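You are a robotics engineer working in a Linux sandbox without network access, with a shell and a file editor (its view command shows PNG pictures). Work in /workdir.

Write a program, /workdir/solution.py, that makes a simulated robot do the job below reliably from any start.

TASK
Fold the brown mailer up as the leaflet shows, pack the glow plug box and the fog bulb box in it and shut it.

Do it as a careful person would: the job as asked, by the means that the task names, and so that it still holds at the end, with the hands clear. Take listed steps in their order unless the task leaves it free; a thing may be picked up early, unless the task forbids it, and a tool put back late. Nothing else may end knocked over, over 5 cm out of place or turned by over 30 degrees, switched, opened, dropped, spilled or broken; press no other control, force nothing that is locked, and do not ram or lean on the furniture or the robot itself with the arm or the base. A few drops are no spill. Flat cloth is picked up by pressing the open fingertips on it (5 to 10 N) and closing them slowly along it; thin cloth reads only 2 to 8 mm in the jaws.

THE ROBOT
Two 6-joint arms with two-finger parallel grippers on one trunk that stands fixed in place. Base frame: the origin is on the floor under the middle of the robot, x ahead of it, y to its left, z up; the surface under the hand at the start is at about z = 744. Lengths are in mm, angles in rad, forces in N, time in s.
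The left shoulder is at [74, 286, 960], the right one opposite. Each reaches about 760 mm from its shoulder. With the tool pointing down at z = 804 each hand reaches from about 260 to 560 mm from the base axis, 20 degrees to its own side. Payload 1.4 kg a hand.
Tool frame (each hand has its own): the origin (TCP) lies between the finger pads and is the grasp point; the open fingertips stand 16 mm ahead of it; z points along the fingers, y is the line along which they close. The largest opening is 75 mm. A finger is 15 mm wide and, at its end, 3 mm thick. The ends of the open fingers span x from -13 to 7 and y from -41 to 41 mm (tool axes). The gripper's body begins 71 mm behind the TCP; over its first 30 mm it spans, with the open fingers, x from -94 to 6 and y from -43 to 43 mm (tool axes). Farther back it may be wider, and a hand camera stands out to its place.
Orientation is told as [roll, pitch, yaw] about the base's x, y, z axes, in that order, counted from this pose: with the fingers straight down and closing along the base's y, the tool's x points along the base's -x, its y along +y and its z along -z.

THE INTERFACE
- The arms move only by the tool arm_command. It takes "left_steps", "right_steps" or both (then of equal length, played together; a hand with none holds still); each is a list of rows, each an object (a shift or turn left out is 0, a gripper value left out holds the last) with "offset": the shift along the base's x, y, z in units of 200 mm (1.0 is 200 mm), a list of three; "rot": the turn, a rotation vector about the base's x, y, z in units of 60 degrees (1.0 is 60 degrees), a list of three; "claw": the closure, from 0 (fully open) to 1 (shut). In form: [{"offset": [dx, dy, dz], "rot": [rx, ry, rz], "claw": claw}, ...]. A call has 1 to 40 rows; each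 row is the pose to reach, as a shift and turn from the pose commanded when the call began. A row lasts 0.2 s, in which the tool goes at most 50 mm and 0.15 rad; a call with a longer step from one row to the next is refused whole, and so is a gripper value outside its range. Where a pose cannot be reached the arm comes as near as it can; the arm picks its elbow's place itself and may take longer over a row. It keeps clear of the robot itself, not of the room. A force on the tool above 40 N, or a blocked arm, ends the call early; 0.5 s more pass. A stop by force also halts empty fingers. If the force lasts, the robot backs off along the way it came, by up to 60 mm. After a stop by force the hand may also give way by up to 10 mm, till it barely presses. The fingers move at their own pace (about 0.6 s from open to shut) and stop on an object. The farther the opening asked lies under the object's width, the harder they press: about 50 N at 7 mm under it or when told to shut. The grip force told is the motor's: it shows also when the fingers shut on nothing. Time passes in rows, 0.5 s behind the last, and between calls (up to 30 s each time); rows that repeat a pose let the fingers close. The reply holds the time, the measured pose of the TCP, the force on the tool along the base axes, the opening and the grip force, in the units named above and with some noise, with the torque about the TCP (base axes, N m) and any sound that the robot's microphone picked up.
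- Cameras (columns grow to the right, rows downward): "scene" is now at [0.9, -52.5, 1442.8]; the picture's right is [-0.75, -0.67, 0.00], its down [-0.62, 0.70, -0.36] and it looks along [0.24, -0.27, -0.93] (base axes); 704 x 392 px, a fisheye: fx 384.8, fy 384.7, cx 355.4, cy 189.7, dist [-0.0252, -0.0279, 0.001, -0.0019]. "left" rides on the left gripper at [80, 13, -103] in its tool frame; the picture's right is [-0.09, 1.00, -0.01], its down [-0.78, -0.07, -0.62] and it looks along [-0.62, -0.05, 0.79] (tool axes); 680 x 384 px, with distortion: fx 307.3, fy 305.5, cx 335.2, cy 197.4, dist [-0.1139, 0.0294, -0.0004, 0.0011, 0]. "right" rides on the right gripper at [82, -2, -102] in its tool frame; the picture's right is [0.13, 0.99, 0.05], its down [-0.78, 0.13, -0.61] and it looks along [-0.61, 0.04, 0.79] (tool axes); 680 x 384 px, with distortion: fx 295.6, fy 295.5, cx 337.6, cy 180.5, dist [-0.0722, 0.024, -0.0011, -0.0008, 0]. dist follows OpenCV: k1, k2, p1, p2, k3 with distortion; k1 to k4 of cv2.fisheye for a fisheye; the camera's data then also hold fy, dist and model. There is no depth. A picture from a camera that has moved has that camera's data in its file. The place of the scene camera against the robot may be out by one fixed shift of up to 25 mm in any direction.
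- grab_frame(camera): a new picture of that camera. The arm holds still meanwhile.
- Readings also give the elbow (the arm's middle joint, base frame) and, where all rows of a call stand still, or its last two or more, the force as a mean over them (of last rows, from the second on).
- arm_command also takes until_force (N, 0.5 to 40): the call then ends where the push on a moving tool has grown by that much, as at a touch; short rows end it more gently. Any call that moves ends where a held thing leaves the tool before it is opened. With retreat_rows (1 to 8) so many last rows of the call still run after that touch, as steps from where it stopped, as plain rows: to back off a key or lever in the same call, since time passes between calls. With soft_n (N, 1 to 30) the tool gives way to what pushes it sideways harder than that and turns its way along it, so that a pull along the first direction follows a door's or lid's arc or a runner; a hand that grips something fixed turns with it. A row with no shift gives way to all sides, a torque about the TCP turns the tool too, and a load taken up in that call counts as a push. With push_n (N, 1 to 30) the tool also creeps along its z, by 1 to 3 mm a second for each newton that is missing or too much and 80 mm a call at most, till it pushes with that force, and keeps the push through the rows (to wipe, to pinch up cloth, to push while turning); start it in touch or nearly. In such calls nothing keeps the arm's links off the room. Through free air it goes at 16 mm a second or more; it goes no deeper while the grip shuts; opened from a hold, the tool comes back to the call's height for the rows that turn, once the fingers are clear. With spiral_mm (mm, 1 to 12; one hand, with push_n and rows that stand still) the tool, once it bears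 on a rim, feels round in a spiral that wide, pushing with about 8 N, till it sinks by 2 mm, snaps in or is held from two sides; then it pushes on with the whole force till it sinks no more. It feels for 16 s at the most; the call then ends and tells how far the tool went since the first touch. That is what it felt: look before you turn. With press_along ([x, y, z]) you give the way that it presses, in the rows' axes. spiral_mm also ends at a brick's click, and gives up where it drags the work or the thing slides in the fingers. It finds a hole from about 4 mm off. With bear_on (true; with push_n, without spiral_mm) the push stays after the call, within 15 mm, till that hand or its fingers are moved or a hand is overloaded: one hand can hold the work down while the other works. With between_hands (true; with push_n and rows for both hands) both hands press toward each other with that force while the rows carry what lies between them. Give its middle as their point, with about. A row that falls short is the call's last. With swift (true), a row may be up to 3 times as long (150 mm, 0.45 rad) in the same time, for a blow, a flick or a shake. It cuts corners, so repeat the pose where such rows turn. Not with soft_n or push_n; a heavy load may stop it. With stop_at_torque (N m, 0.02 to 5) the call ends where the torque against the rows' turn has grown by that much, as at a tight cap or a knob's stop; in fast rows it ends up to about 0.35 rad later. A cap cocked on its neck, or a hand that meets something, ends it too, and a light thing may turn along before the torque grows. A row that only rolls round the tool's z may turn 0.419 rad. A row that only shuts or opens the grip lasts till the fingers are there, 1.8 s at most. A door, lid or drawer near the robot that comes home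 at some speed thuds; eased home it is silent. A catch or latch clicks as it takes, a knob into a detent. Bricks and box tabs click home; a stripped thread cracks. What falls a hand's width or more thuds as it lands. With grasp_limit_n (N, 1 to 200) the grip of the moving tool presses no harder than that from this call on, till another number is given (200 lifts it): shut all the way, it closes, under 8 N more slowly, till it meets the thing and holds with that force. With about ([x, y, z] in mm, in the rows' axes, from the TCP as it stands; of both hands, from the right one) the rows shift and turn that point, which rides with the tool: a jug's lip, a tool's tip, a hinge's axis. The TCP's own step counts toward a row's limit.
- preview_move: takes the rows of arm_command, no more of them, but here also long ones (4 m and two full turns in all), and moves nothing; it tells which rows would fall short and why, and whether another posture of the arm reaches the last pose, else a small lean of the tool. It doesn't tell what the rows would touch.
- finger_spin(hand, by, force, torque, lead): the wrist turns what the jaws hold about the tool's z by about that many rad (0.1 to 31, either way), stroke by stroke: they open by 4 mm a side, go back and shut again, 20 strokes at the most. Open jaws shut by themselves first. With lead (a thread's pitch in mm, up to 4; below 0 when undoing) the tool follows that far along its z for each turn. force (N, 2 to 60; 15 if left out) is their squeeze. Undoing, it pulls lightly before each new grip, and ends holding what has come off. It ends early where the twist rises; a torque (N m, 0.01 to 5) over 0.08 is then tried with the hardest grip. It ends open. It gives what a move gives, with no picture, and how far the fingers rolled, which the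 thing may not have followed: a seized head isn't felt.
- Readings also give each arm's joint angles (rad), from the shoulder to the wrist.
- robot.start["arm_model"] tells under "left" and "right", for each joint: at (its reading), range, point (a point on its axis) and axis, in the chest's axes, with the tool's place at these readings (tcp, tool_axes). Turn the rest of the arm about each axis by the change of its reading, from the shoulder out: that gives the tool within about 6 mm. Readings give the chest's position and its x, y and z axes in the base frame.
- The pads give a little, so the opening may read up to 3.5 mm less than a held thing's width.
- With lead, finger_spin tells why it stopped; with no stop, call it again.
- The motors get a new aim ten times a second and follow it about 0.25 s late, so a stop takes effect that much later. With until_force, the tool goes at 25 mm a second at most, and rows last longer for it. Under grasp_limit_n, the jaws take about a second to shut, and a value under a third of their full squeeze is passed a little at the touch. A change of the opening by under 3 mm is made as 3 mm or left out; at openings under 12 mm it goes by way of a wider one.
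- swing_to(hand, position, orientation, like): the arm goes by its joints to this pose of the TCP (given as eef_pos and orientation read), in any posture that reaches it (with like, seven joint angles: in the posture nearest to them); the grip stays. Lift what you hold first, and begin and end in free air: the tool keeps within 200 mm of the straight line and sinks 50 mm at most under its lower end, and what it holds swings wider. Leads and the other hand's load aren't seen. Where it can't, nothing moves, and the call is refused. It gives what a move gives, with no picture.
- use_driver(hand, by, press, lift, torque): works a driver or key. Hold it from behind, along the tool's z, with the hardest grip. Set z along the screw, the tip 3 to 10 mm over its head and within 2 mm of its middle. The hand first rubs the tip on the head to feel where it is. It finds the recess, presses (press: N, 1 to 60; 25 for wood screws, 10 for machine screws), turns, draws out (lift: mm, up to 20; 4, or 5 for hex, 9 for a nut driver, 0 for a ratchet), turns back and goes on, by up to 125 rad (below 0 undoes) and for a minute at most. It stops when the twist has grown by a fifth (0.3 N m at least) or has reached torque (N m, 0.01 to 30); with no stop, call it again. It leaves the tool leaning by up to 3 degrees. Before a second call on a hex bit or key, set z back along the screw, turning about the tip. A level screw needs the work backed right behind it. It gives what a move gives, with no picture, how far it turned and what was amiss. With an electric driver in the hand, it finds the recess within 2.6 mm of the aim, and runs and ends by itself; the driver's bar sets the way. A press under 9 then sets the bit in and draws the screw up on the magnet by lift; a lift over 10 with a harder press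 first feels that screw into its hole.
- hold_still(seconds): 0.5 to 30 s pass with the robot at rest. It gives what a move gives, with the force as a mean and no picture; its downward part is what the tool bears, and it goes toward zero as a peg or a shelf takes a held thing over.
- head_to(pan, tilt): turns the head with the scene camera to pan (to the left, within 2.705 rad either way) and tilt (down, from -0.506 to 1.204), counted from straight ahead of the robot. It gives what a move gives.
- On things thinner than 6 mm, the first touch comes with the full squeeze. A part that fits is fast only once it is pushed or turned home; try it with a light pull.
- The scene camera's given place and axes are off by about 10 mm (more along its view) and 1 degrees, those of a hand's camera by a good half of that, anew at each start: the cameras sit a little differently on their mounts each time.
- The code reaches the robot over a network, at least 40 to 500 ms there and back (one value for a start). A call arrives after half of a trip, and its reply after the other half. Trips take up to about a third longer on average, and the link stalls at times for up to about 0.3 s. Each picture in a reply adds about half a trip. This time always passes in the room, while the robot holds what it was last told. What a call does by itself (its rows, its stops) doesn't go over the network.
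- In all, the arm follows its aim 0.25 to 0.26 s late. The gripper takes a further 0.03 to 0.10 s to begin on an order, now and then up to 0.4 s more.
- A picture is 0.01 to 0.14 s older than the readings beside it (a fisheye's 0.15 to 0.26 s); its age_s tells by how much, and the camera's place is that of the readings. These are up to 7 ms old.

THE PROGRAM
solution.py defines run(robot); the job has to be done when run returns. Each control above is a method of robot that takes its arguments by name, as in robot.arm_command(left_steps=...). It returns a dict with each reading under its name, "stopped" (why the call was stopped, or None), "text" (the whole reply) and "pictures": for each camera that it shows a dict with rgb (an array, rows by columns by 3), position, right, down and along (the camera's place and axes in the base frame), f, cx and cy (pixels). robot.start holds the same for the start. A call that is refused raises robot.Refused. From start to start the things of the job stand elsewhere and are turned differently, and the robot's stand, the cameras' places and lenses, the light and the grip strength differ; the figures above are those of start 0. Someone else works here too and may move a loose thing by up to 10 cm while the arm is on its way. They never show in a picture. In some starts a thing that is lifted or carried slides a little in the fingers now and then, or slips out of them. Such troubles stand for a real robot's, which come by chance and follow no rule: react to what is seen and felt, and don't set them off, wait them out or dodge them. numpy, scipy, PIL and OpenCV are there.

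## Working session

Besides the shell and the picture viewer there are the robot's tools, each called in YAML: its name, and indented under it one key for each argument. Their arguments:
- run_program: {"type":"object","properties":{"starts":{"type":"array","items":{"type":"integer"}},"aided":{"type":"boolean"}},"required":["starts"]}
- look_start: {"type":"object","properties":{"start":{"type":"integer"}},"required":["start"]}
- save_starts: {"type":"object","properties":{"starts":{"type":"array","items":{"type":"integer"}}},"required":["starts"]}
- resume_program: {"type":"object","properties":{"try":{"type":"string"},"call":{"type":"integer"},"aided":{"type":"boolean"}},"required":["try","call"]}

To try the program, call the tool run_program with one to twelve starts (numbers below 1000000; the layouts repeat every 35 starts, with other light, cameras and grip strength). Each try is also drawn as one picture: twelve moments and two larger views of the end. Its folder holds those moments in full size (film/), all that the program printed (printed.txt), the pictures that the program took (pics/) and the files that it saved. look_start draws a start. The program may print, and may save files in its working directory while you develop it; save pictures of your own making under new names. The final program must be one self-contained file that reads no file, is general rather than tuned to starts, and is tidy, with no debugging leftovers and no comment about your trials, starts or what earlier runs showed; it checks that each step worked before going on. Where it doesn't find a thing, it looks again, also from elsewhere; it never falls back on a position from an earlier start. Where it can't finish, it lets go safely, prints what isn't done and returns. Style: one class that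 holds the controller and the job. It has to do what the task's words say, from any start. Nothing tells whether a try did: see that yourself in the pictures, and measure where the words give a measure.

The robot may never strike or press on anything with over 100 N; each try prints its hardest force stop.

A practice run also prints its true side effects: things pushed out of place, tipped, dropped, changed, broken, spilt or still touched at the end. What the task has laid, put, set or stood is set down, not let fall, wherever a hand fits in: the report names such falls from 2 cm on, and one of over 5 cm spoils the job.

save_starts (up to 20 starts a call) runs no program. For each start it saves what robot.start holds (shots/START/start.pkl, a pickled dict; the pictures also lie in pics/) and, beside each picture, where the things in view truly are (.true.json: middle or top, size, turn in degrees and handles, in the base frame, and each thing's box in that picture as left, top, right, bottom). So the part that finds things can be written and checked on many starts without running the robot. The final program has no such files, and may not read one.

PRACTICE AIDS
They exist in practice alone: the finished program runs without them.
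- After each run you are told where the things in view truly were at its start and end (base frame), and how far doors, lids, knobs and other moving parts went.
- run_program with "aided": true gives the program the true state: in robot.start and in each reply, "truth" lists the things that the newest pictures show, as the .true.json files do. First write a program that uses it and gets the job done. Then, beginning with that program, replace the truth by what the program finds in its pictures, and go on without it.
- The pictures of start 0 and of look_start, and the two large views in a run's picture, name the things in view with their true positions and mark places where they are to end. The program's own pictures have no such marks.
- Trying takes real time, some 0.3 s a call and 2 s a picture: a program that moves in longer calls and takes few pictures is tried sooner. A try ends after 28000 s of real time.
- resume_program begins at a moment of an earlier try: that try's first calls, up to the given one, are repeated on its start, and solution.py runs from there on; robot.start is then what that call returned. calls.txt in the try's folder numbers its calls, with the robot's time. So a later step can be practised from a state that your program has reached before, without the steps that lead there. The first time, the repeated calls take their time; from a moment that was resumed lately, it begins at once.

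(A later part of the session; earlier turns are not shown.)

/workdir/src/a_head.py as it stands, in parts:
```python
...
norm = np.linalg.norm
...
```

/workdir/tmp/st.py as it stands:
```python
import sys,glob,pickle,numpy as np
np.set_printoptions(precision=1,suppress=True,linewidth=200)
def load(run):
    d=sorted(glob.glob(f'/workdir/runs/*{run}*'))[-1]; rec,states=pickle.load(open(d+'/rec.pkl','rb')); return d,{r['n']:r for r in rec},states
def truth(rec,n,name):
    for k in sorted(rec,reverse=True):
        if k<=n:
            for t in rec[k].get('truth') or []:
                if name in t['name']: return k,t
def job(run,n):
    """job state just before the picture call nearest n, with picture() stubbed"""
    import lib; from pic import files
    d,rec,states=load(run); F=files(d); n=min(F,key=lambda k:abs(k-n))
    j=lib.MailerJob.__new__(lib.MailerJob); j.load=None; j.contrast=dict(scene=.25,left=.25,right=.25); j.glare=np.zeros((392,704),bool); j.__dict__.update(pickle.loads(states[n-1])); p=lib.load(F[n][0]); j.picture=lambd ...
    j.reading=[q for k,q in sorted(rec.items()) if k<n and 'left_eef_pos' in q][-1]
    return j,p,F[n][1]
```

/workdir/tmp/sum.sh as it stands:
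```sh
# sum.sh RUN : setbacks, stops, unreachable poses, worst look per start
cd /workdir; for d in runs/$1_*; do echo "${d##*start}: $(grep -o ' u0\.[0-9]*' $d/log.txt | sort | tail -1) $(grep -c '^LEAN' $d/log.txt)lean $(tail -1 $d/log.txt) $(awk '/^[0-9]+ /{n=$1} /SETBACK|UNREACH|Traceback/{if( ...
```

```bash
cd /workdir; bash tmp/sum.sh 100; python3 tmp/roll.py 100_start212; for s in 65 212 214; do grep -h -B1 "force on the tool passed" runs/100_start$s/log.txt | sed 's/ [a-zA-Z]*=-\?[0-9]*//g; s/the force on the tool passed its limit//' | cut -c1-150; done
```

```text
210:  u0.02 0lean t= 843.8 
211:  u0.00 2lean t= 999.2 
212:  u0.00 0lean t= 912.8 | 253 stop 
213:  u0.00 0lean t= 954.3 
214:  u0.01 0lean t= 934.7 | 239 stop | 290 SETBACK a box has slipped out of the jaws 
216:  u0.00 0lean t= 813.4 
218:  u0.06 0lean t= 811.6 
239:  u0.02 0lean t= 921.2 
242:  u0.03 0lean t= 897.0 | 103 SETBACK the front wall does not stay up 
65:  u0.03 0lean t= 926.3 | 36 stop | 37 stop | 39 SETBACK a box has slipped out of the jaws 
00_212 B82.1 F86.9 e90.4 93.2 t76.4 | t68.4 w8.4 x -1 z14 | B82.5 F86.7 | B82.8 F86.4 t74.6 i105.6 w14 z 7 c0
34 l(-202 160 80) e(0.1 -1.8 0.4) F(-0 0 1) w75 M(1 0 1|0/0) 
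36 l(-181 145 9) e(4.3 5.0 19.8) F(-2 0 5) w75 M(1 0 1|0/0)  !! stopped in row 9 (left hand):  at 40 N (the readings are from after the stop); the com
37 l(-181 145 9) e(6.7 6.8 19.2) F(-1 0 8) w69 M(1 0 1|0/0)  !! stopped in row 3 (left hand):  at 54 N (the readings are from after the stop); the com
252 r(-20 -104 1) e(19.3 36.4 6.6) F(-3 -4 23) w15 M(6 30 3|-2/0) !! heard: click, click
253 r(-7 -95 16) e(9.1 19.3 -4.5) F(-2 -2 -1) w22 M(4 21 3|-1/0) !! stopped in row 3 (right hand):  at 40 N (the readings are from after the stop); th
238 l(-20 105 1) e(18.6 -41.7 6.5) F(-0 4 20) w13 M(13 -39 1|1/0) !! heard: click, click
239 l(-7 95 16) e(8.2 -22.9 -5.3) F(-2 1 2) w22 M(12 -29 1|1/0) !! stopped in row 3 (left hand):  at 40 N (the readings are from after the stop); the 
```

```bash
cd /workdir && n=$(grep -m1 " l(-1\?[0-9] 8[0-9] 3[0-9])" runs/100_start212/log.txt | cut -d' ' -f1); E=99 python3 tmp/lg.py 100_start212 $((n-26)) $((n+9)) | cut -c1-100; cat > tmp/q.py <<'E'
import sys; sys.path[:0]=['/workdir/tmp']
import st,glob,numpy as np
# jumps of boxes between calls while no hand grips
for d in sorted(glob.glob('runs/088*')+glob.glob('runs/09[59]*')+glob.glob('runs/100*')):
    _,rec,_=st.load(d[5:]); last={}; r0=None
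    for n,r in sorted(rec.items()):
        if 'left_eef_pos' in r: r0=r
        for t in r.get('truth') or []:
            if 'box' in t['name']:
                c=np.array(t['centre']); k=t['name']
                h=min(('left','right'),key=lambda h:np.linalg.norm(r0[h+'_eef_pos']-c)); w=r0[h+'_gripper_width']
                if k in last and np.linalg.norm(c-last[k][1])>12 and w>60 and last[k][3]>60 and n-last[k][0]<4: print(d[5:],k[:4],last[k][0],n,'by',(c-last[k][1]).round(),'hand dist %.0f -> %.0f'%(last[k][2],np.linalg.norm(r0[h+'_eef_pos']-last[k][1])))
                last[k]=n,c,np.linalg.norm(r0[h+'_eef_pos']-c),w
E
python3 tmp/q.py
```

```text
201 r(126 -153 161) M(-1 -8 3|-0/0) B=80 F=91 lfe=93 low=38 L=4 rfe=92
202 look (437 -5|1) u0.00 front:90 back:82
203 r(5 -95 56) w28 M(-5 -5 3|0/0) rbe=91 row=41
204 r(7 -95 21) w28
205 r(8 -94 19) w28
206 r(8 -94 19) w3 rbe=93
207 r(-33 -108 -18)F(-3 -1 24) w3 B=87
208 r(-10 -100 -4) w2
209 look (437 -3|1) u0.00 ERR(0 3|-0) back:89
210 l(-56 61 97) w32 M(-6 -7 3|0/0)
211 l(-102 295 150) w32
212 l(2 63 173)
213 l(26 63 177) M(1 -6 3|-4/0) L=-11 rbe=91 rfe=90
214 l(26 163 177)
215 l(-6 22 29)
216 l(-45 62 -27)F(-3 3 26)
217 r(4 -98 12) w3
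218 r(13 -95 18) w3 B=85 F=89
219 r(16 -93 21) w3
220 r(19 -92 24) w3
221 r(23 -91 27) w3 B=82 F=87
222 r(7 -97 15) w2
223 l(-102 295 150)
224 look (442 -6|-1) u0.00 front:83 back:82 lid:-13 flap:3
225 l(-8 176 27) M(-6 -2 3|-1/0) lbe=91
226 l(-8 100 84) liw=2 low=88 lwt=3
227 l(-10 84 31) w37 M(-7 -7 3|-0/0) liw=56 lwt=76 rfe=92
228 l(-7 95 16) w8 M(-9 -3 4|1/1) lfe=90 liw=112 low=90 lwt=68
229 r(-7 -212 127) w28 M(-12 -3 5|-0/1)
230 l(-21 105 0)F(-1 8 22) w14 M(0 -36 3|1/0) liw=106 lwt=75 row=33
231 l(-7 95 16) w8 M(-7 -2 4|-1/1) F=83 liw=110 lwt=70
232 l(-21 105 0)F(-1 7 25) w16 M(-1 -28 3|-0/0) liw=101 lwt=80 !! heard: click, click
233 l(-7 95 16) w8 M(-6 -2 4|-1/0) B=87 F=86 liw=104 lwt=77
234 l(-21 105 0)F(-3 5 26) w16 M(-1 -28 3|-0/0) liw=97 lwt=84
235 l(-7 95 16) w8 M(-4 -1 3|-1/0) liw=99 lwt=82
236 l(-7 83 98) w75 lwt=80
088_start52 glow 21 22 by [43. 21.  0.] hand dist 159 -> 90
088_start52 glow 23 24 by [29. 13.  0.] hand dist 124 -> 124
099_start42 fog  245 246 by [-32. -83.   0.] hand dist 292 -> 86
100_start65 glow 35 36 by [48. 23.  0.] hand dist 85 -> 31
```

```bash
cd /workdir && wc -l src/*.py
```

```text
  422 src/a_head.py
  103 src/a_track.py
  173 src/b_motion.py
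  176 src/c_calib.py
  131 src/d_slide.py
  353 src/e_fold.py
  120 src/f_pack.py
  135 src/g_lid.py
   58 src/h_job.py
    4 src/z_run.py
 1675 total
```

```bash
cd /workdir && cat src/a_head.py src/a_track.py
```

```text
"""Folds a flat mailer up, packs the glow plug box and the fog bulb box in it and shuts it.

Lengths are in mm and angles in degrees, except for joints and rotation vectors (rad). A pose is a
4 x 4 matrix; a hand's pose is that of the middle between its fingertips. The mailer's frame lies on
the table under the middle of its floor, with x toward the lid and y to the left.
"""
import re
from contextlib import suppress
from functools import partial
from itertools import product

import cv2
import numpy as np
from scipy.ndimage import gaussian_filter1d, map_coordinates, median_filter
from scipy.optimize import least_squares
from scipy.spatial.transform import Rotation

inv = np.linalg.inv
norm = np.linalg.norm

# ---------------------------------------------------------------------------------------- the robot
SIDE = {'left': 1, 'right': -1}
OTHER = {'left': 'right', 'right': 'left'}
DOWN = np.diag([-1., 1., -1.])
TIP_AHEAD = 16.                           # from the TCP to the fingertips
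WRIST_TO_TIP = np.array([44, 0, 182.3])
UPPER_ARM, FOREARM, FOREARM_BEND, WRIST_DROP = 264., np.hypot(245, 60), np.arctan2(60, 245), 74.
JOINT_LOW = np.array([-2.58, -1.536, .035, -1.536, -1.536, -2.059])
JOINT_HIGH = np.array([2.58, 2.059, 3.054, 1.536, 1.536, 2.059])
JOINT_STIFFNESS = np.array([250, 280, 280, 14, 11, 10]) * 1e3    # N mm a rad
JOINT_LAG = np.array([0, 0, 0, .85, .85, .85])                   # rows
OPEN = 75.
MOST_ROWS = 40
TRIES = 5
BEAM_SHADOW = 225                         # nearer than this the robot hides the table from its head
HAND_BALLS = np.array([[84, 0, -128, 31], [-44, 0, -100, 64], [-44, 0, -182, 50]])   # camera, body, wrist
FINGER_CORNERS = np.array([[5.5, -38.7, 0], [5.5, 38.7, 0]])   # what a hand's camera sees foremost
FINGER_OUTLINE = np.array([[8, 35, 3], [8, 45, 3], [8, 65, -55], [-80, 75, -78], [-80, 34, -78]])
# How far an arm's readings may be out: shift, turn, six joints, shift and turn of its camera.
ARM_DOUBT = np.r_[[6] * 3, [.012] * 3, .012, .006, .008, [.04] * 3, [6] * 3, [.01] * 3]

# --------------------------------------------------------------------------------------- the mailer
CARD = 3.                                 # thickness
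PALE = 200                                # with more blue than this, overexposed card and white things look alike
# The left half of each panel on the flat blank: parent, hinge (axis across it, place), outline.
HALF_PANELS = {
    'floor': (None, None, [(-56.5, 0), (-56.5, 98), (56.5, 98), (56.5, 0)]),
    'front': ('floor', (0, -56.5), [(-98.5, 0), (-101.7, 7.8), (-109.5, 11), (-109.5, 95.5),
                                    (-56.5, 95.5), (-56.5, 0)]),
    'back': ('floor', (0, 56.5), [(56.5, 0), (56.5, 95.5), (109.5, 95.5), (109.5, 0)]),
    'lid': ('back', (0, 109.5), [(109.5, 0), (109.5, 88), (220, 88), (220, 0)]),
    'flap': ('lid', (0, 220), [(220, 0), (220, 83.2), (249, 83.2), (257, 79.5), (263.5, 73),
                               (267, 64), (267, 0)]),
    'front ear': ('front', (1, 94.7), [(-108, 95), (-106, 123), (-92, 148.2), (-63.5, 148.2),
                                       (-59.5, 144), (-59.5, 95)]),
    'back ear': ('back', (1, 94.7), [(59.5, 95), (59.5, 144), (63.5, 148.2), (92, 148.2),
                                     (106, 123), (108, 95)]),
    'outer': ('floor', (1, 98), [(-58, 98), (-58, 151.5), (58, 151.5), (58, 98)]),
    'top': ('outer', (1, 151.5), [(-54, 151.5), (-53.7, 158), (53.7, 158), (54, 151.5)]),
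    'inner': ('top', (1, 158), [(-53.7, 158), (-51, 209.7), (-40.5, 209.7), (-38.5, 212.5),
                                (-21, 212.5), (-19, 209.7), (19, 209.7), (21, 212.5), (38.5, 212.5),
                                (40.5, 209.7), (51, 209.7), (53.7, 158)]),
    'wing': ('lid', (1, 86.7), [(112.5, 87), (113.5, 95), (117, 102), (123.5, 110), (133, 117.3),
                                (144, 124), (158, 131.5), (197.5, 131.5), (212.5, 87)]),
}
HUB = (50, 0, 0)                          # the flat blank turns in the least room about this point
WORK_WIDTH = 350                          # folding hands sweep the table this far to each side
LID_GRIP, WING_GRIP = (135, 70, 0), (166, 58, 4)
HANDLE = 'right front ear'                # the ear by which the front wall is raised
UPRIGHT = 87                              # the front wall's angle while a hand holds it
ROLLED = {'outer': 90, 'top': 88, 'inner': 91, 'front ear': 90, 'back ear': 90}     # a finished side's creases

# ---------------------------------------------------------------------------------------- the boxes
FOG, GLOW = 'fog bulb box', 'glow plug box'
BOX_HUE = {FOG: 54, GLOW: 223}
BOX_SIZE = {FOG: np.array([75., 38, 28]), GLOW: np.array([100., 45, 26])}     # give or take a tenth
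BOX_PITCH = {FOG: 26, GLOW: 20}                                               # of the hand that holds it
BOX_GRIP = 12.                                                                # N
BOX_CORNERS = np.array([(x, y, z) for x in (-.5, .5) for y in (-.5, .5) for z in (0, 1)])


class Failure(Exception):
    """A step could not be done."""


def require(condition, trouble):
    if not condition:
        raise Failure(trouble)


# ----------------------------------------------------------------------------------------- geometry
def turn(vector):
    return Rotation.from_rotvec(vector).as_matrix()


def pose(place=(0, 0, 0), axes=np.eye(3), point=(0, 0, 0)):
    """The pose with these axes that has its own point at the place."""
    result = np.eye(4)
    result[:3, :3] = axes
    result[:3, 3] = np.asarray(place, float) - axes @ np.asarray(point, float)
    return result


def from_vector(vector):
    return pose(vector[:3], turn(vector[3:6]))


def to_vector(frame):
    return np.r_[frame[:3, 3], Rotation.from_matrix(frame[:3, :3]).as_rotvec()]


def flat_pose(x, y, z, yaw):
    return pose((x, y, z), turn([0, 0, np.radians(yaw)]))


def yaw_of(frame):
    return np.degrees(np.arctan2(frame[1, 0], frame[0, 0]))


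def carry(frame, points):
    return np.asarray(points, float) @ frame[:3, :3].T + frame[:3, 3]


def sin(angle):
    return np.sin(np.radians(angle))


def cos(angle):
    return np.cos(np.radians(angle))


def aim(yaw=0., tilt=0., toward=0.):
    """A hand's axes: pointing down, turned by yaw, then tilted to point toward a bearing."""
    lean = np.radians(tilt) * np.array([sin(toward), -cos(toward), 0])
    return turn(lean) @ turn([0, 0, np.radians(yaw)]) @ DOWN


def pitched(axes, pitch):
    """These axes swung to point farther ahead."""
    return turn([0, -np.radians(pitch), 0]) @ axes


def between(start, end, share):
    twist = Rotation.from_matrix(end[:3, :3] @ start[:3, :3].T).as_rotvec()
    return pose(start[:3, 3] + share * (end - start)[:3, 3], turn(share * twist) @ start[:3, :3])


def joints_for(hand, tip):
    """The joint angles for a pose, and their least room to a limit (below 0 if out of reach)."""
    axes = tip[:3, :3]
    wrist = tip[:3, 3] - axes @ WRIST_TO_TIP - [60, 300 * SIDE[hand], 960]
    bearing = np.arctan2(wrist[1], wrist[0])
    pitch, sway, roll = Rotation.from_matrix(turn([0, 0, -bearing]) @ axes @ DOWN).as_euler('YXZ')
    out = np.hypot(wrist[0], wrist[1]) - 20 + WRIST_DROP * np.sin(pitch)
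    up = wrist[2] + WRIST_DROP * np.cos(pitch)
    stretch = (out ** 2 + up ** 2 - UPPER_ARM ** 2 - FOREARM ** 2) / (2 * UPPER_ARM * FOREARM)
    bend = np.arccos(np.clip(stretch, -1, 1))
    shoulder = np.arctan2(out, up) - np.arctan2(FOREARM * np.sin(bend), UPPER_ARM + FOREARM * np.cos(bend))
    elbow = bend + FOREARM_BEND
    joints = np.array([bearing, shoulder, elbow, pitch + np.pi - shoulder - elbow, sway, roll])
    room = min((joints - JOINT_LOW).min(), (JOINT_HIGH - joints).min(), bend - .15 - max(stretch - 1, 0))
    return joints, room


def pose_for(hand, joints):
    bearing, shoulder, elbow, wrist, sway, roll = joints
    pitch, forearm = shoulder + elbow + wrist - np.pi, shoulder + elbow - FOREARM_BEND
    out = 20 + UPPER_ARM * np.sin(shoulder) + FOREARM * np.sin(forearm) - WRIST_DROP * np.sin(pitch)
    up = UPPER_ARM * np.cos(shoulder) + FOREARM * np.cos(forearm) - WRIST_DROP * np.cos(pitch)
    axes = turn([0, 0, bearing]) @ Rotation.from_euler('YXZ', [pitch, sway, roll]).as_matrix() @ DOWN
    place = (60 + out * np.cos(bearing), 300 * SIDE[hand] + out * np.sin(bearing), 960 + up)
    return pose(place, axes, -WRIST_TO_TIP)


def row_lengths(hand, track):
    """The steps between rows of joint angles, as shares of what a row may do."""
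    tools = [pose_for(hand, row[:6]) @ pose((0, 0, -TIP_AHEAD)) for row in track]
    steps = np.array([to_vector(inv(a) @ b) for a, b in zip(tools, tools[1:])])
    return np.maximum(norm(steps[:, :3], axis=1) / 48, norm(steps[:, 3:], axis=1) / .148)


def with_lead(hand, track):
    """The poses and openings to order. The wrist's joints are slower than the arm's, so they are sent ahead."""
    for share in (1, .7, .4, .2, 0):
        joints = track[:, :6] + share * JOINT_LAG * np.gradient(track[:, :6], axis=0)
        joints[0] = track[0, :6]
        if row_lengths(hand, joints).max() <= 1:
            break
    return [(pose_for(hand, row), opening) for row, opening in zip(joints[1:], track[1:, 6])]


def beam_room(tip):
    """How much nearer the robot lets a hand at this pose come to the beam that carries the arms."""
    x, _, z = carry(tip, HAND_BALLS[:, :3]).T
    return min(np.hypot(np.maximum(x - 156, 0), np.maximum(abs(z - 890) - 30, 0)) - HAND_BALLS[:, 3]) - 26


def whole_panels():
    """name -> (parent, point on the hinge, axis that folds it up, outline running clockwise)"""
    panels = {}
    for name, (parent, hinge, half) in HALF_PANELS.items():
        left = np.array(half, float)
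        right = left[::-1] * [1, -1]
        across, place = hinge or (0, 1)
        if across == 0:
            panels[name] = (parent, np.array([place, 0, CARD / 2]), np.array([0, -np.sign(place), 0]),
                            np.vstack([left, right[1:-1]]))
            continue
        for side, sign in SIDE.items():
            panels[f'{side} {name}'] = (parent if parent in panels else f'{side} {parent}',
                                        np.array([0, sign * place, CARD / 2]), np.array([sign, 0, 0]),
                                        left if sign > 0 else right)
    return panels


PANELS = whole_panels()
CREASES = list(PANELS)[1:]
SLABS = {name: np.array([(x, y, z) for x, y in panel[3] for z in (0, CARD)]) for name, panel in PANELS.items()}
# For the mailer's x, y, yaw and creases: what moves it by about a pixel, and how far it may be from what is expected.
STATE_NUDGE = np.array([1.5, 1.5, .6] + [{'back': .5, 'lid': .7, 'outer': 1}.get(name.split()[-1], 2.5) for name in CREASES])
STATE_DOUBT = np.array([60, 60, 30] + [20] * len(CREASES))
SURPRISE = 30                             # so many pixels outweigh an expectation


def panel_poses(folds):
    """Where the points of each panel of the flat blank get to when the creases are at these angles."""
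    poses = {None: np.eye(4)}
    for name, (parent, point, axis, _) in PANELS.items():
        poses[name] = poses[parent] @ pose(point, turn(np.radians(folds.get(name, 0)) * axis), point)
    return poses


def on_panel(name, point, *angles):
    """Where a point of a (left) panel is with the creases from the floor out to it at these angles."""
    chain = [name if name in PANELS else 'left ' + name]
    while PANELS[chain[0]][0] != 'floor':
        chain.insert(0, PANELS[chain[0]][0])
    return carry(panel_poses(dict(zip(chain, angles)))[chain[-1]], point)


def blank_rim(step=4.):
    """Points along the flat blank's upper edge and the outward direction at each."""
    outlines = [panel[3].astype(np.float32) for panel in PANELS.values()]
    rim = []
    for outline in outlines:
        for a, b in zip(outline, np.roll(outline, -1, 0)):
            count = int(norm(b - a) / step)
            out = np.array([a[1] - b[1], b[0] - a[0]]) / norm(b - a)
            for point in a + np.outer((np.arange(count) + .5) / max(count, 1), b - a):
                if all(cv2.pointPolygonTest(other, tuple(point + 5 * out), True) < -3 for other in outlines):
                    rim.append([*point, CARD, *out, 0])
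    return np.hsplit(np.array(rim), 2)


RIM, RIM_OUT = blank_rim()


# ----------------------------------------------------------------------------------------- pictures
def stated_camera(picture):
    axes = np.array([picture['right'], picture['down'], picture['along']]).T
    u, _, v = np.linalg.svd(axes)
    return pose(picture['position'], u @ v)


def project(picture, camera, points):
    """Pixels of points; NaN for those far outside the lens's field."""
    seen = carry(inv(camera), points)
    depth = np.where(np.hypot(seen[..., 0], seen[..., 1]) < 1.9 * seen[..., 2], seen[..., 2], np.nan)
    x, y, k = seen[..., 0] / depth, seen[..., 1] / depth, picture['dist']
    r2 = x * x + y * y + 1e-18
    if picture['model'] == 'fisheye':
        angle = np.arctan(np.sqrt(r2))
        scale = angle * np.polyval([*k[::-1], 1], angle ** 2) / np.sqrt(r2)
        x, y = x * scale, y * scale
    else:
        scale = np.polyval([k[4], k[1], k[0], 1], r2)
        x, y = (x * scale + 2 * k[2] * x * y + k[3] * (r2 + 2 * x * x),
                y * scale + 2 * k[3] * x * y + k[2] * (r2 + 2 * y * y))
    return np.stack([picture['f'] * x + picture['cx'], picture['fy'] * y + picture['cy']], -1)


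def sample(image, pixels):
    pixels = np.nan_to_num(pixels, nan=-9.)
    return map_coordinates(image, [pixels[..., 1], pixels[..., 0]], order=1, cval=np.nan)


def warmth_and_light(picture):
    """Per pixel, how far the colour leans from blue toward brown and yellow, and how bright it is."""
    rgb = cv2.GaussianBlur(picture['rgb'].astype(np.float32), (0, 0), .8)
    red, green, blue = cv2.split(rgb)
    warmth = np.log((red + .5 * green + 12) / (1.5 * blue + 12))
    if np.mean(green[150:, 200:500] > 245) > .01:     # overexposed card has lost its colour
        warmth = np.where((red > 248) & (blue < 248), np.maximum(warmth, np.percentile(warmth, 35) + .22), warmth)
    return warmth, rgb.mean(2)


def register_on_blank(picture, camera, reach=70):
    """Moves a camera (in the mailer's frame) till the flat blank's edge lies as in its picture.

    Gives the camera and the number of edge points that agree."""
    warmth, light = warmth_and_light(picture)
    inside, outside = (project(picture, camera, RIM + way * RIM_OUT) for way in (-25, 40))
    values = np.array([[sample(image, pixels) for image in (warmth, light)] for pixels in (inside, outside)])
    on, off = (part[:, np.isfinite(part[0])] for part in values)
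    if on.shape[1] < 60:
        return camera, 0
    card = np.median(on[:, on[1] > .7 * np.percentile(on[1], 85)], 1)
    off = off[:, (off[1] > .35 * card[1]) & (off[0] < card[0] - .06)]
    if off.shape[1] < 20:
        return camera, 0
    table = np.median(off, 1)
    dark = cv2.morphologyEx(np.uint8(light < .55 * table[1]), cv2.MORPH_OPEN, np.ones((9, 9)))
    hidden = cv2.dilate(dark, np.ones((5, 5))) > 0
    coarse = np.where(hidden, np.nan, 20. * (warmth > (card[0] + table[0]) / 2) * (light > .5 * card[1]))
    fine = np.where(hidden, np.nan, picture['rgb'] @ np.array([1, .3, -.6]))
    doubt, change = np.array([15, 15, 15, .08, .08, .08]), np.zeros(6)
    for span in [s for s in (70, 50, 35, 25, 15, 10, 6, 4, 3, 3) if s <= reach]:
        rough = span > 6
        view = camera @ from_vector(change * doubt)
        pixels = project(picture, view, RIM)
        along = project(picture, view, RIM + np.cross([0, 0, 1], RIM_OUT)) - pixels
        out = np.c_[-along[:, 1], along[:, 0]] / norm(along, axis=1)[:, None]
        steps = np.arange(-span - 4, span + 4.01, 1 if rough else .25)
        profiles = sample(coarse if rough else fine, pixels[:, None] + steps[:, None] * out[:, None])
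        drop = np.nan_to_num(-gaussian_filter1d(profiles, 2 if rough else 3, order=1, truncate=2.5))
        drop[:, abs(steps) > span] = 0
        offset = steps[(drop * np.exp(-.5 * rough * (steps / span) ** 2)).argmax(1)]
        found = (drop.max(1) > 1.5) & (abs(offset) < span)
        slopes = np.array([((project(picture, view @ from_vector(1e-3 * doubt * unit), RIM) - pixels) * out)
                           .sum(1)[found] / 1e-3 for unit in np.eye(6)]).T
        step, misses = robust_step(np.nan_to_num(slopes), offset[found], change, max(span / 6, .5), 6 if rough else 1)
        change += step
    return camera @ from_vector(change * doubt), int((abs(misses) < 1).sum())


def robust_step(slopes, offsets, change, scale, redundancy=1.):
    """One step of a fit that ignores stray offsets and draws the change toward zero."""
    step = np.zeros(len(change))
    for width in (3, 3, 3, 1, 1, 1, 1, 1):
        weighted = slopes.T / (1 + ((offsets - slopes @ step) / (scale * width)) ** 2) / (scale ** 2 * redundancy)
        step = np.linalg.solve(weighted @ slopes + np.eye(len(change)), weighted @ offsets - change)
    return step, offsets - slopes @ step


def strongest_line(x, y, nearest, farthest):
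    """Slope and offset of the line x(y) that most of the points lie on, and the stretch of y that they cover."""
    slopes, offsets = np.linspace(-.5, .5, 101), np.arange(nearest, farthest, 2)
    votes = np.array([np.convolve(np.histogram(x - slope * y, offsets)[0], [1, 2, 1], 'same') for slope in slopes])
    row, column = np.unravel_index(votes.argmax(), votes.shape)
    line = slopes[row], offsets[column] + 1
    return line, np.percentile([0, *y[abs(np.polyval(line, y) - x) < 4]], (3, 97))


def find_fingertip(brightest, near):
    """The foremost pixel of the dark finger near a pixel; the fingers point up in the picture."""
    size, zoom = 80, 4
    patch = cv2.getRectSubPix(brightest, (size, size), tuple(near))
    patch = cv2.resize(patch, None, fx=zoom, fy=zoom, interpolation=cv2.INTER_CUBIC)
    dark = np.uint8(patch < (np.percentile(patch, 2) + np.percentile(patch, 55)) / 2)
    labels = cv2.connectedComponents(cv2.morphologyEx(dark, cv2.MORPH_OPEN, np.ones((5, 5))))[1]
    rows, columns = np.nonzero(labels == 1 + np.bincount(labels[-1], minlength=2)[1:].argmax())
    tip = np.array([columns[rows < rows.min() + zoom].mean(), rows.min() - .5])
    return near + (tip + .5) / zoom - size / 2


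def colour_patches(picture, hue):
    """The convex outlines of the patches that have a hue, and more colour than card and than their surroundings."""
    rgb = picture['rgb'].astype(np.float32) + 6
    grey = np.ptp(rgb, axis=2) < .2 * rgb.max(2)
    cast = np.median((rgb / rgb.mean(2, keepdims=True))[grey], 0)
    rgb = np.minimum(rgb / cast, rgb.max() / cast.max())
    hues, strength, light = cv2.split(cv2.cvtColor(cv2.GaussianBlur(rgb, (0, 0), .6), cv2.COLOR_RGB2HSV))
    strength *= (abs(hues - hue) < 17) & (light > 60)
    strength *= np.interp(abs(hues - 62), (4, 12), (1.35, 1))     # overexposed yellow is pale
    patches = []
    for least in (.34, .54):
        coloured = strength > least
        labels = cv2.connectedComponents(cv2.dilate(np.uint8(coloured), np.ones((5, 5))))[1]
        for label in np.flatnonzero(np.bincount(labels[coloured]) > 60):
            core = coloured & (labels == label)
            level = max(least - .04, .55 * np.percentile(strength[core], 70))
            fine = np.uint8(cv2.resize(strength * (labels == label), None, fx=3, fy=3) > level)
            fine = cv2.morphologyEx(fine, cv2.MORPH_OPEN, np.ones((5, 5)))
            around = (cv2.dilate(np.uint8(core), np.ones((11, 11))) > 0) & (labels != label)
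            vivid = np.percentile(light[core], 80) > 125 and np.median(strength[around]) < .7 * np.median(strength[core])
            if vivid and abs(np.median(hues[core]) - hue) < 13 and fine.any():
                patches.append((cv2.convexHull(cv2.findNonZero(fine))[:, 0] - 1) / 3)
    return patches


def fit_box(picture, camera, patch, guess, size, doubt):
    """The pose and size of the box whose outline is the patch's, and by how many pixels they differ.

    The doubt tells how far shift, turn and scale may be from the guess."""
    ways = np.array([cos(np.arange(0, 360, 10)), sin(np.arange(0, 360, 10))])
    extent, farthest = (patch @ ways).max(0) + .6, patch[(patch @ ways).argmax(0)]
    whole = ((farthest > 2) & (farthest < np.array(picture['rgb'].shape[1::-1]) - 3)).all(1)

    def unpack(x):
        return guess @ from_vector(x[:6] * doubt[:6]), size * (1 + x[6] * doubt[6])

    def misses(x):
        box, scaled = unpack(x)
        miss = (project(picture, camera, carry(box, BOX_CORNERS * scaled)) @ ways).max(0) - extent
        return np.r_[x, np.nan_to_num(np.where(whole, miss, np.minimum(miss, 0)), nan=99.) / 2]

    fit = least_squares(misses, np.zeros(7), loss='soft_l1', max_nfev=30)
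    return *unpack(fit.x), 2 * np.sqrt(np.mean(fit.fun ** 2))


def on_level(picture, camera, pixel, height):
    """The point of a level plane that shows at a pixel."""
    def point(slopes):
        return carry(camera, (*slopes, 1))

    def miss(slopes):
        return np.nan_to_num(project(picture, camera, point(slopes)) - pixel, nan=999.)

    ray = point(least_squares(miss, (0, 0), max_nfev=20).x) - camera[:3, 3]
    return camera[:3, 3] + ray * (height - camera[2, 3]) / min(ray[2], -.01)



def blank_contrast(picture, camera):
    """How much warmer than the table the flat blank looks to a camera (in the mailer's frame)."""
    warmth = warmth_and_light(picture)[0]
    card, table = (np.nanmedian(sample(warmth, project(picture, camera, RIM + way * RIM_OUT))) for way in (-15, 15))
    return card - table


def card_and_shade(picture, contrast):
    """Per pixel, how surely it shows card and how light that is, both from 0 to 1."""
    warmth, light = warmth_and_light(picture)
    middle = np.s_[120:320, 200:500]
    warmth = warmth - np.percentile(warmth[middle], 35)
    warm = warmth[middle] > min(.65 * contrast, .15)
    level, usual = (np.percentile([*image[middle][warm], least], 35) for image, least in ((warmth, .3), (light, 100)))
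    return np.float32(np.clip(2 * warmth / level - .5, 0, 1)), np.float32(np.clip(.5 + .7 * np.log((light + 5) / usual), 0, 1))


def mailer_outlines(picture, camera, state):
    """The pixels of each panel's corners, farthest panel first. The state holds x, y, yaw and the creases' angles."""
    poses, camera = panel_poses(dict(zip(CREASES, state[3:]))), inv(flat_pose(*state[:2], 0, state[2])) @ camera
    corners = [carry(poses[name], slab) for name, slab in SLABS.items()]
    pixels = np.split(np.nan_to_num(project(picture, camera, np.vstack(corners))), np.cumsum([len(slab) for slab in corners]))
    distances = [norm(slab.mean(0) - camera[:3, 3]) - 5 * slab[:, 2].mean() for slab in corners]
    return [(number + 1, pixels[number]) for number in np.argsort(distances)[::-1]]


def paint(outlines, colours, window):
    """A window of the picture, three times as fine, with each panel in its colour."""
    rows, columns = window
    image = np.full((3 * (rows.stop - rows.start), 3 * (columns.stop - columns.start), len(colours[0])), 0, np.uint8)
    for number, pixels in outlines:
        hull = cv2.convexHull(np.int32(16 * (3 * (pixels - (columns.start, rows.start)) + 1)))
        cv2.fillConvexPoly(image, hull, colours[number].tolist(), shift=4)
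    return image


def silhouette(outlines, window):
    return paint(outlines, np.ones((len(SLABS) + 1, 1)), window)[1::3, 1::3, 0]


def window_around(outlines, margin, shape):
    pixels = np.vstack([pixels for _, pixels in outlines])[:, ::-1]
    first = np.clip(pixels.min(0) - margin, 0, np.subtract(shape, 8)).astype(int)
    return tuple(map(slice, first, np.clip(pixels.max(0) + margin, first + 8, shape).astype(int)))


def search_mailer(picture, camera, evidence, state):
    """The state shifted and turned so that its silhouette covers the most evidence of card."""
    def placed(state):
        outlines = mailer_outlines(picture, camera, state)
        tight, wide = (window_around(outlines, margin, evidence.shape) for margin in (0, 70))
        scores = cv2.matchTemplate(evidence[wide], np.float32(silhouette(outlines, tight)), cv2.TM_CCORR)
        _, score, _, corner = cv2.minMaxLoc(scores)
        pixel = project(picture, camera, (*state[:2], 30)) + corner + [wide[axis].start - tight[axis].start for axis in (1, 0)]
        return score, np.r_[on_level(picture, camera, pixel, 30)[:2], state[2:]]

    for turns in (range(-60, 61, 6), range(-9, 10, 3)):
        state = max((placed(state + angle * np.eye(len(state))[2]) for angle in turns), key=lambda found: found[0])[1]
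    return state


def fit_mailer(picture, camera, seen, known, free, expected):
    """Moves and folds a drawing of the mailer till it looks like what is seen: per pixel, card or not, and its shade.

    Gives the share of the mailer's area in which the two silhouettes still differ, and the state."""
    def outlines(state):
        return mailer_outlines(picture, camera, state)

    def shaded(state):
        labels = paint(outlines(state), np.arange(len(SLABS) + 1)[:, None], window)[1::3, 1::3].ravel()
        card, shade = (np.bincount(labels, (layer * known).ravel(), len(SLABS) + 1) for layer in cv2.split(seen))
        return 255 * np.c_[0 * card + 1, (shade + .5) / (card + 1)]

    def differences(state, colours, blur):
        drawn = cv2.resize(paint(outlines(state), colours, window), known.shape[::-1], interpolation=cv2.INTER_AREA)
        card, shade = cv2.split(cv2.GaussianBlur((np.float32(drawn) / 255 - seen) * known[..., None], (0, 0), blur)[::2, ::2])
        shade -= card / 2
        return np.r_[2 * card.ravel(), 4 * (shade - cv2.GaussianBlur(shade, (0, 0), blur)).ravel()]

    def cost(state):
        return (differences(state, shaded(state), 1.2) ** 2).sum() + SURPRISE * np.log1p(((state - expected) / STATE_DOUBT) ** 2).sum()

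    def refined(state, blur):
        colours, off = shaded(state), (state - expected)[free]
        misses = differences(state, colours, blur)
        slopes = np.array([(differences(state + nudge * unit, colours, blur) - differences(state - nudge * unit, colours, blur)) / (2 * nudge)
                           for nudge, unit in zip(STATE_NUDGE[free], units)])
        pull = SURPRISE / (STATE_DOUBT[free] ** 2 + off ** 2)
        return state - np.linalg.solve(slopes @ slopes.T + np.diag(pull), slopes @ misses + pull * off) @ units

    units, state = np.eye(len(expected))[free], expected
    window = window_around(outlines(state) + outlines(state * (1 - units[3:].sum(0))), 30, known.shape)
    seen, known = seen[window], known[window]
    for blurs in ((4, 3, 2), (2, 1.5, 1.2, 1.2)):
        for unit in units[3:]:
            state = min([state] + [np.where(unit, angle, state) for angle in range(0, 91, 15)], key=cost)
        for blur in blurs:
            state = refined(state, blur)
    unlike = abs(np.split(differences(state, shaded(state), 1.2), 2)[0]) > 1.3
    return 4 * unlike.sum() / (silhouette(outlines(state), window).sum() + 1), state
```

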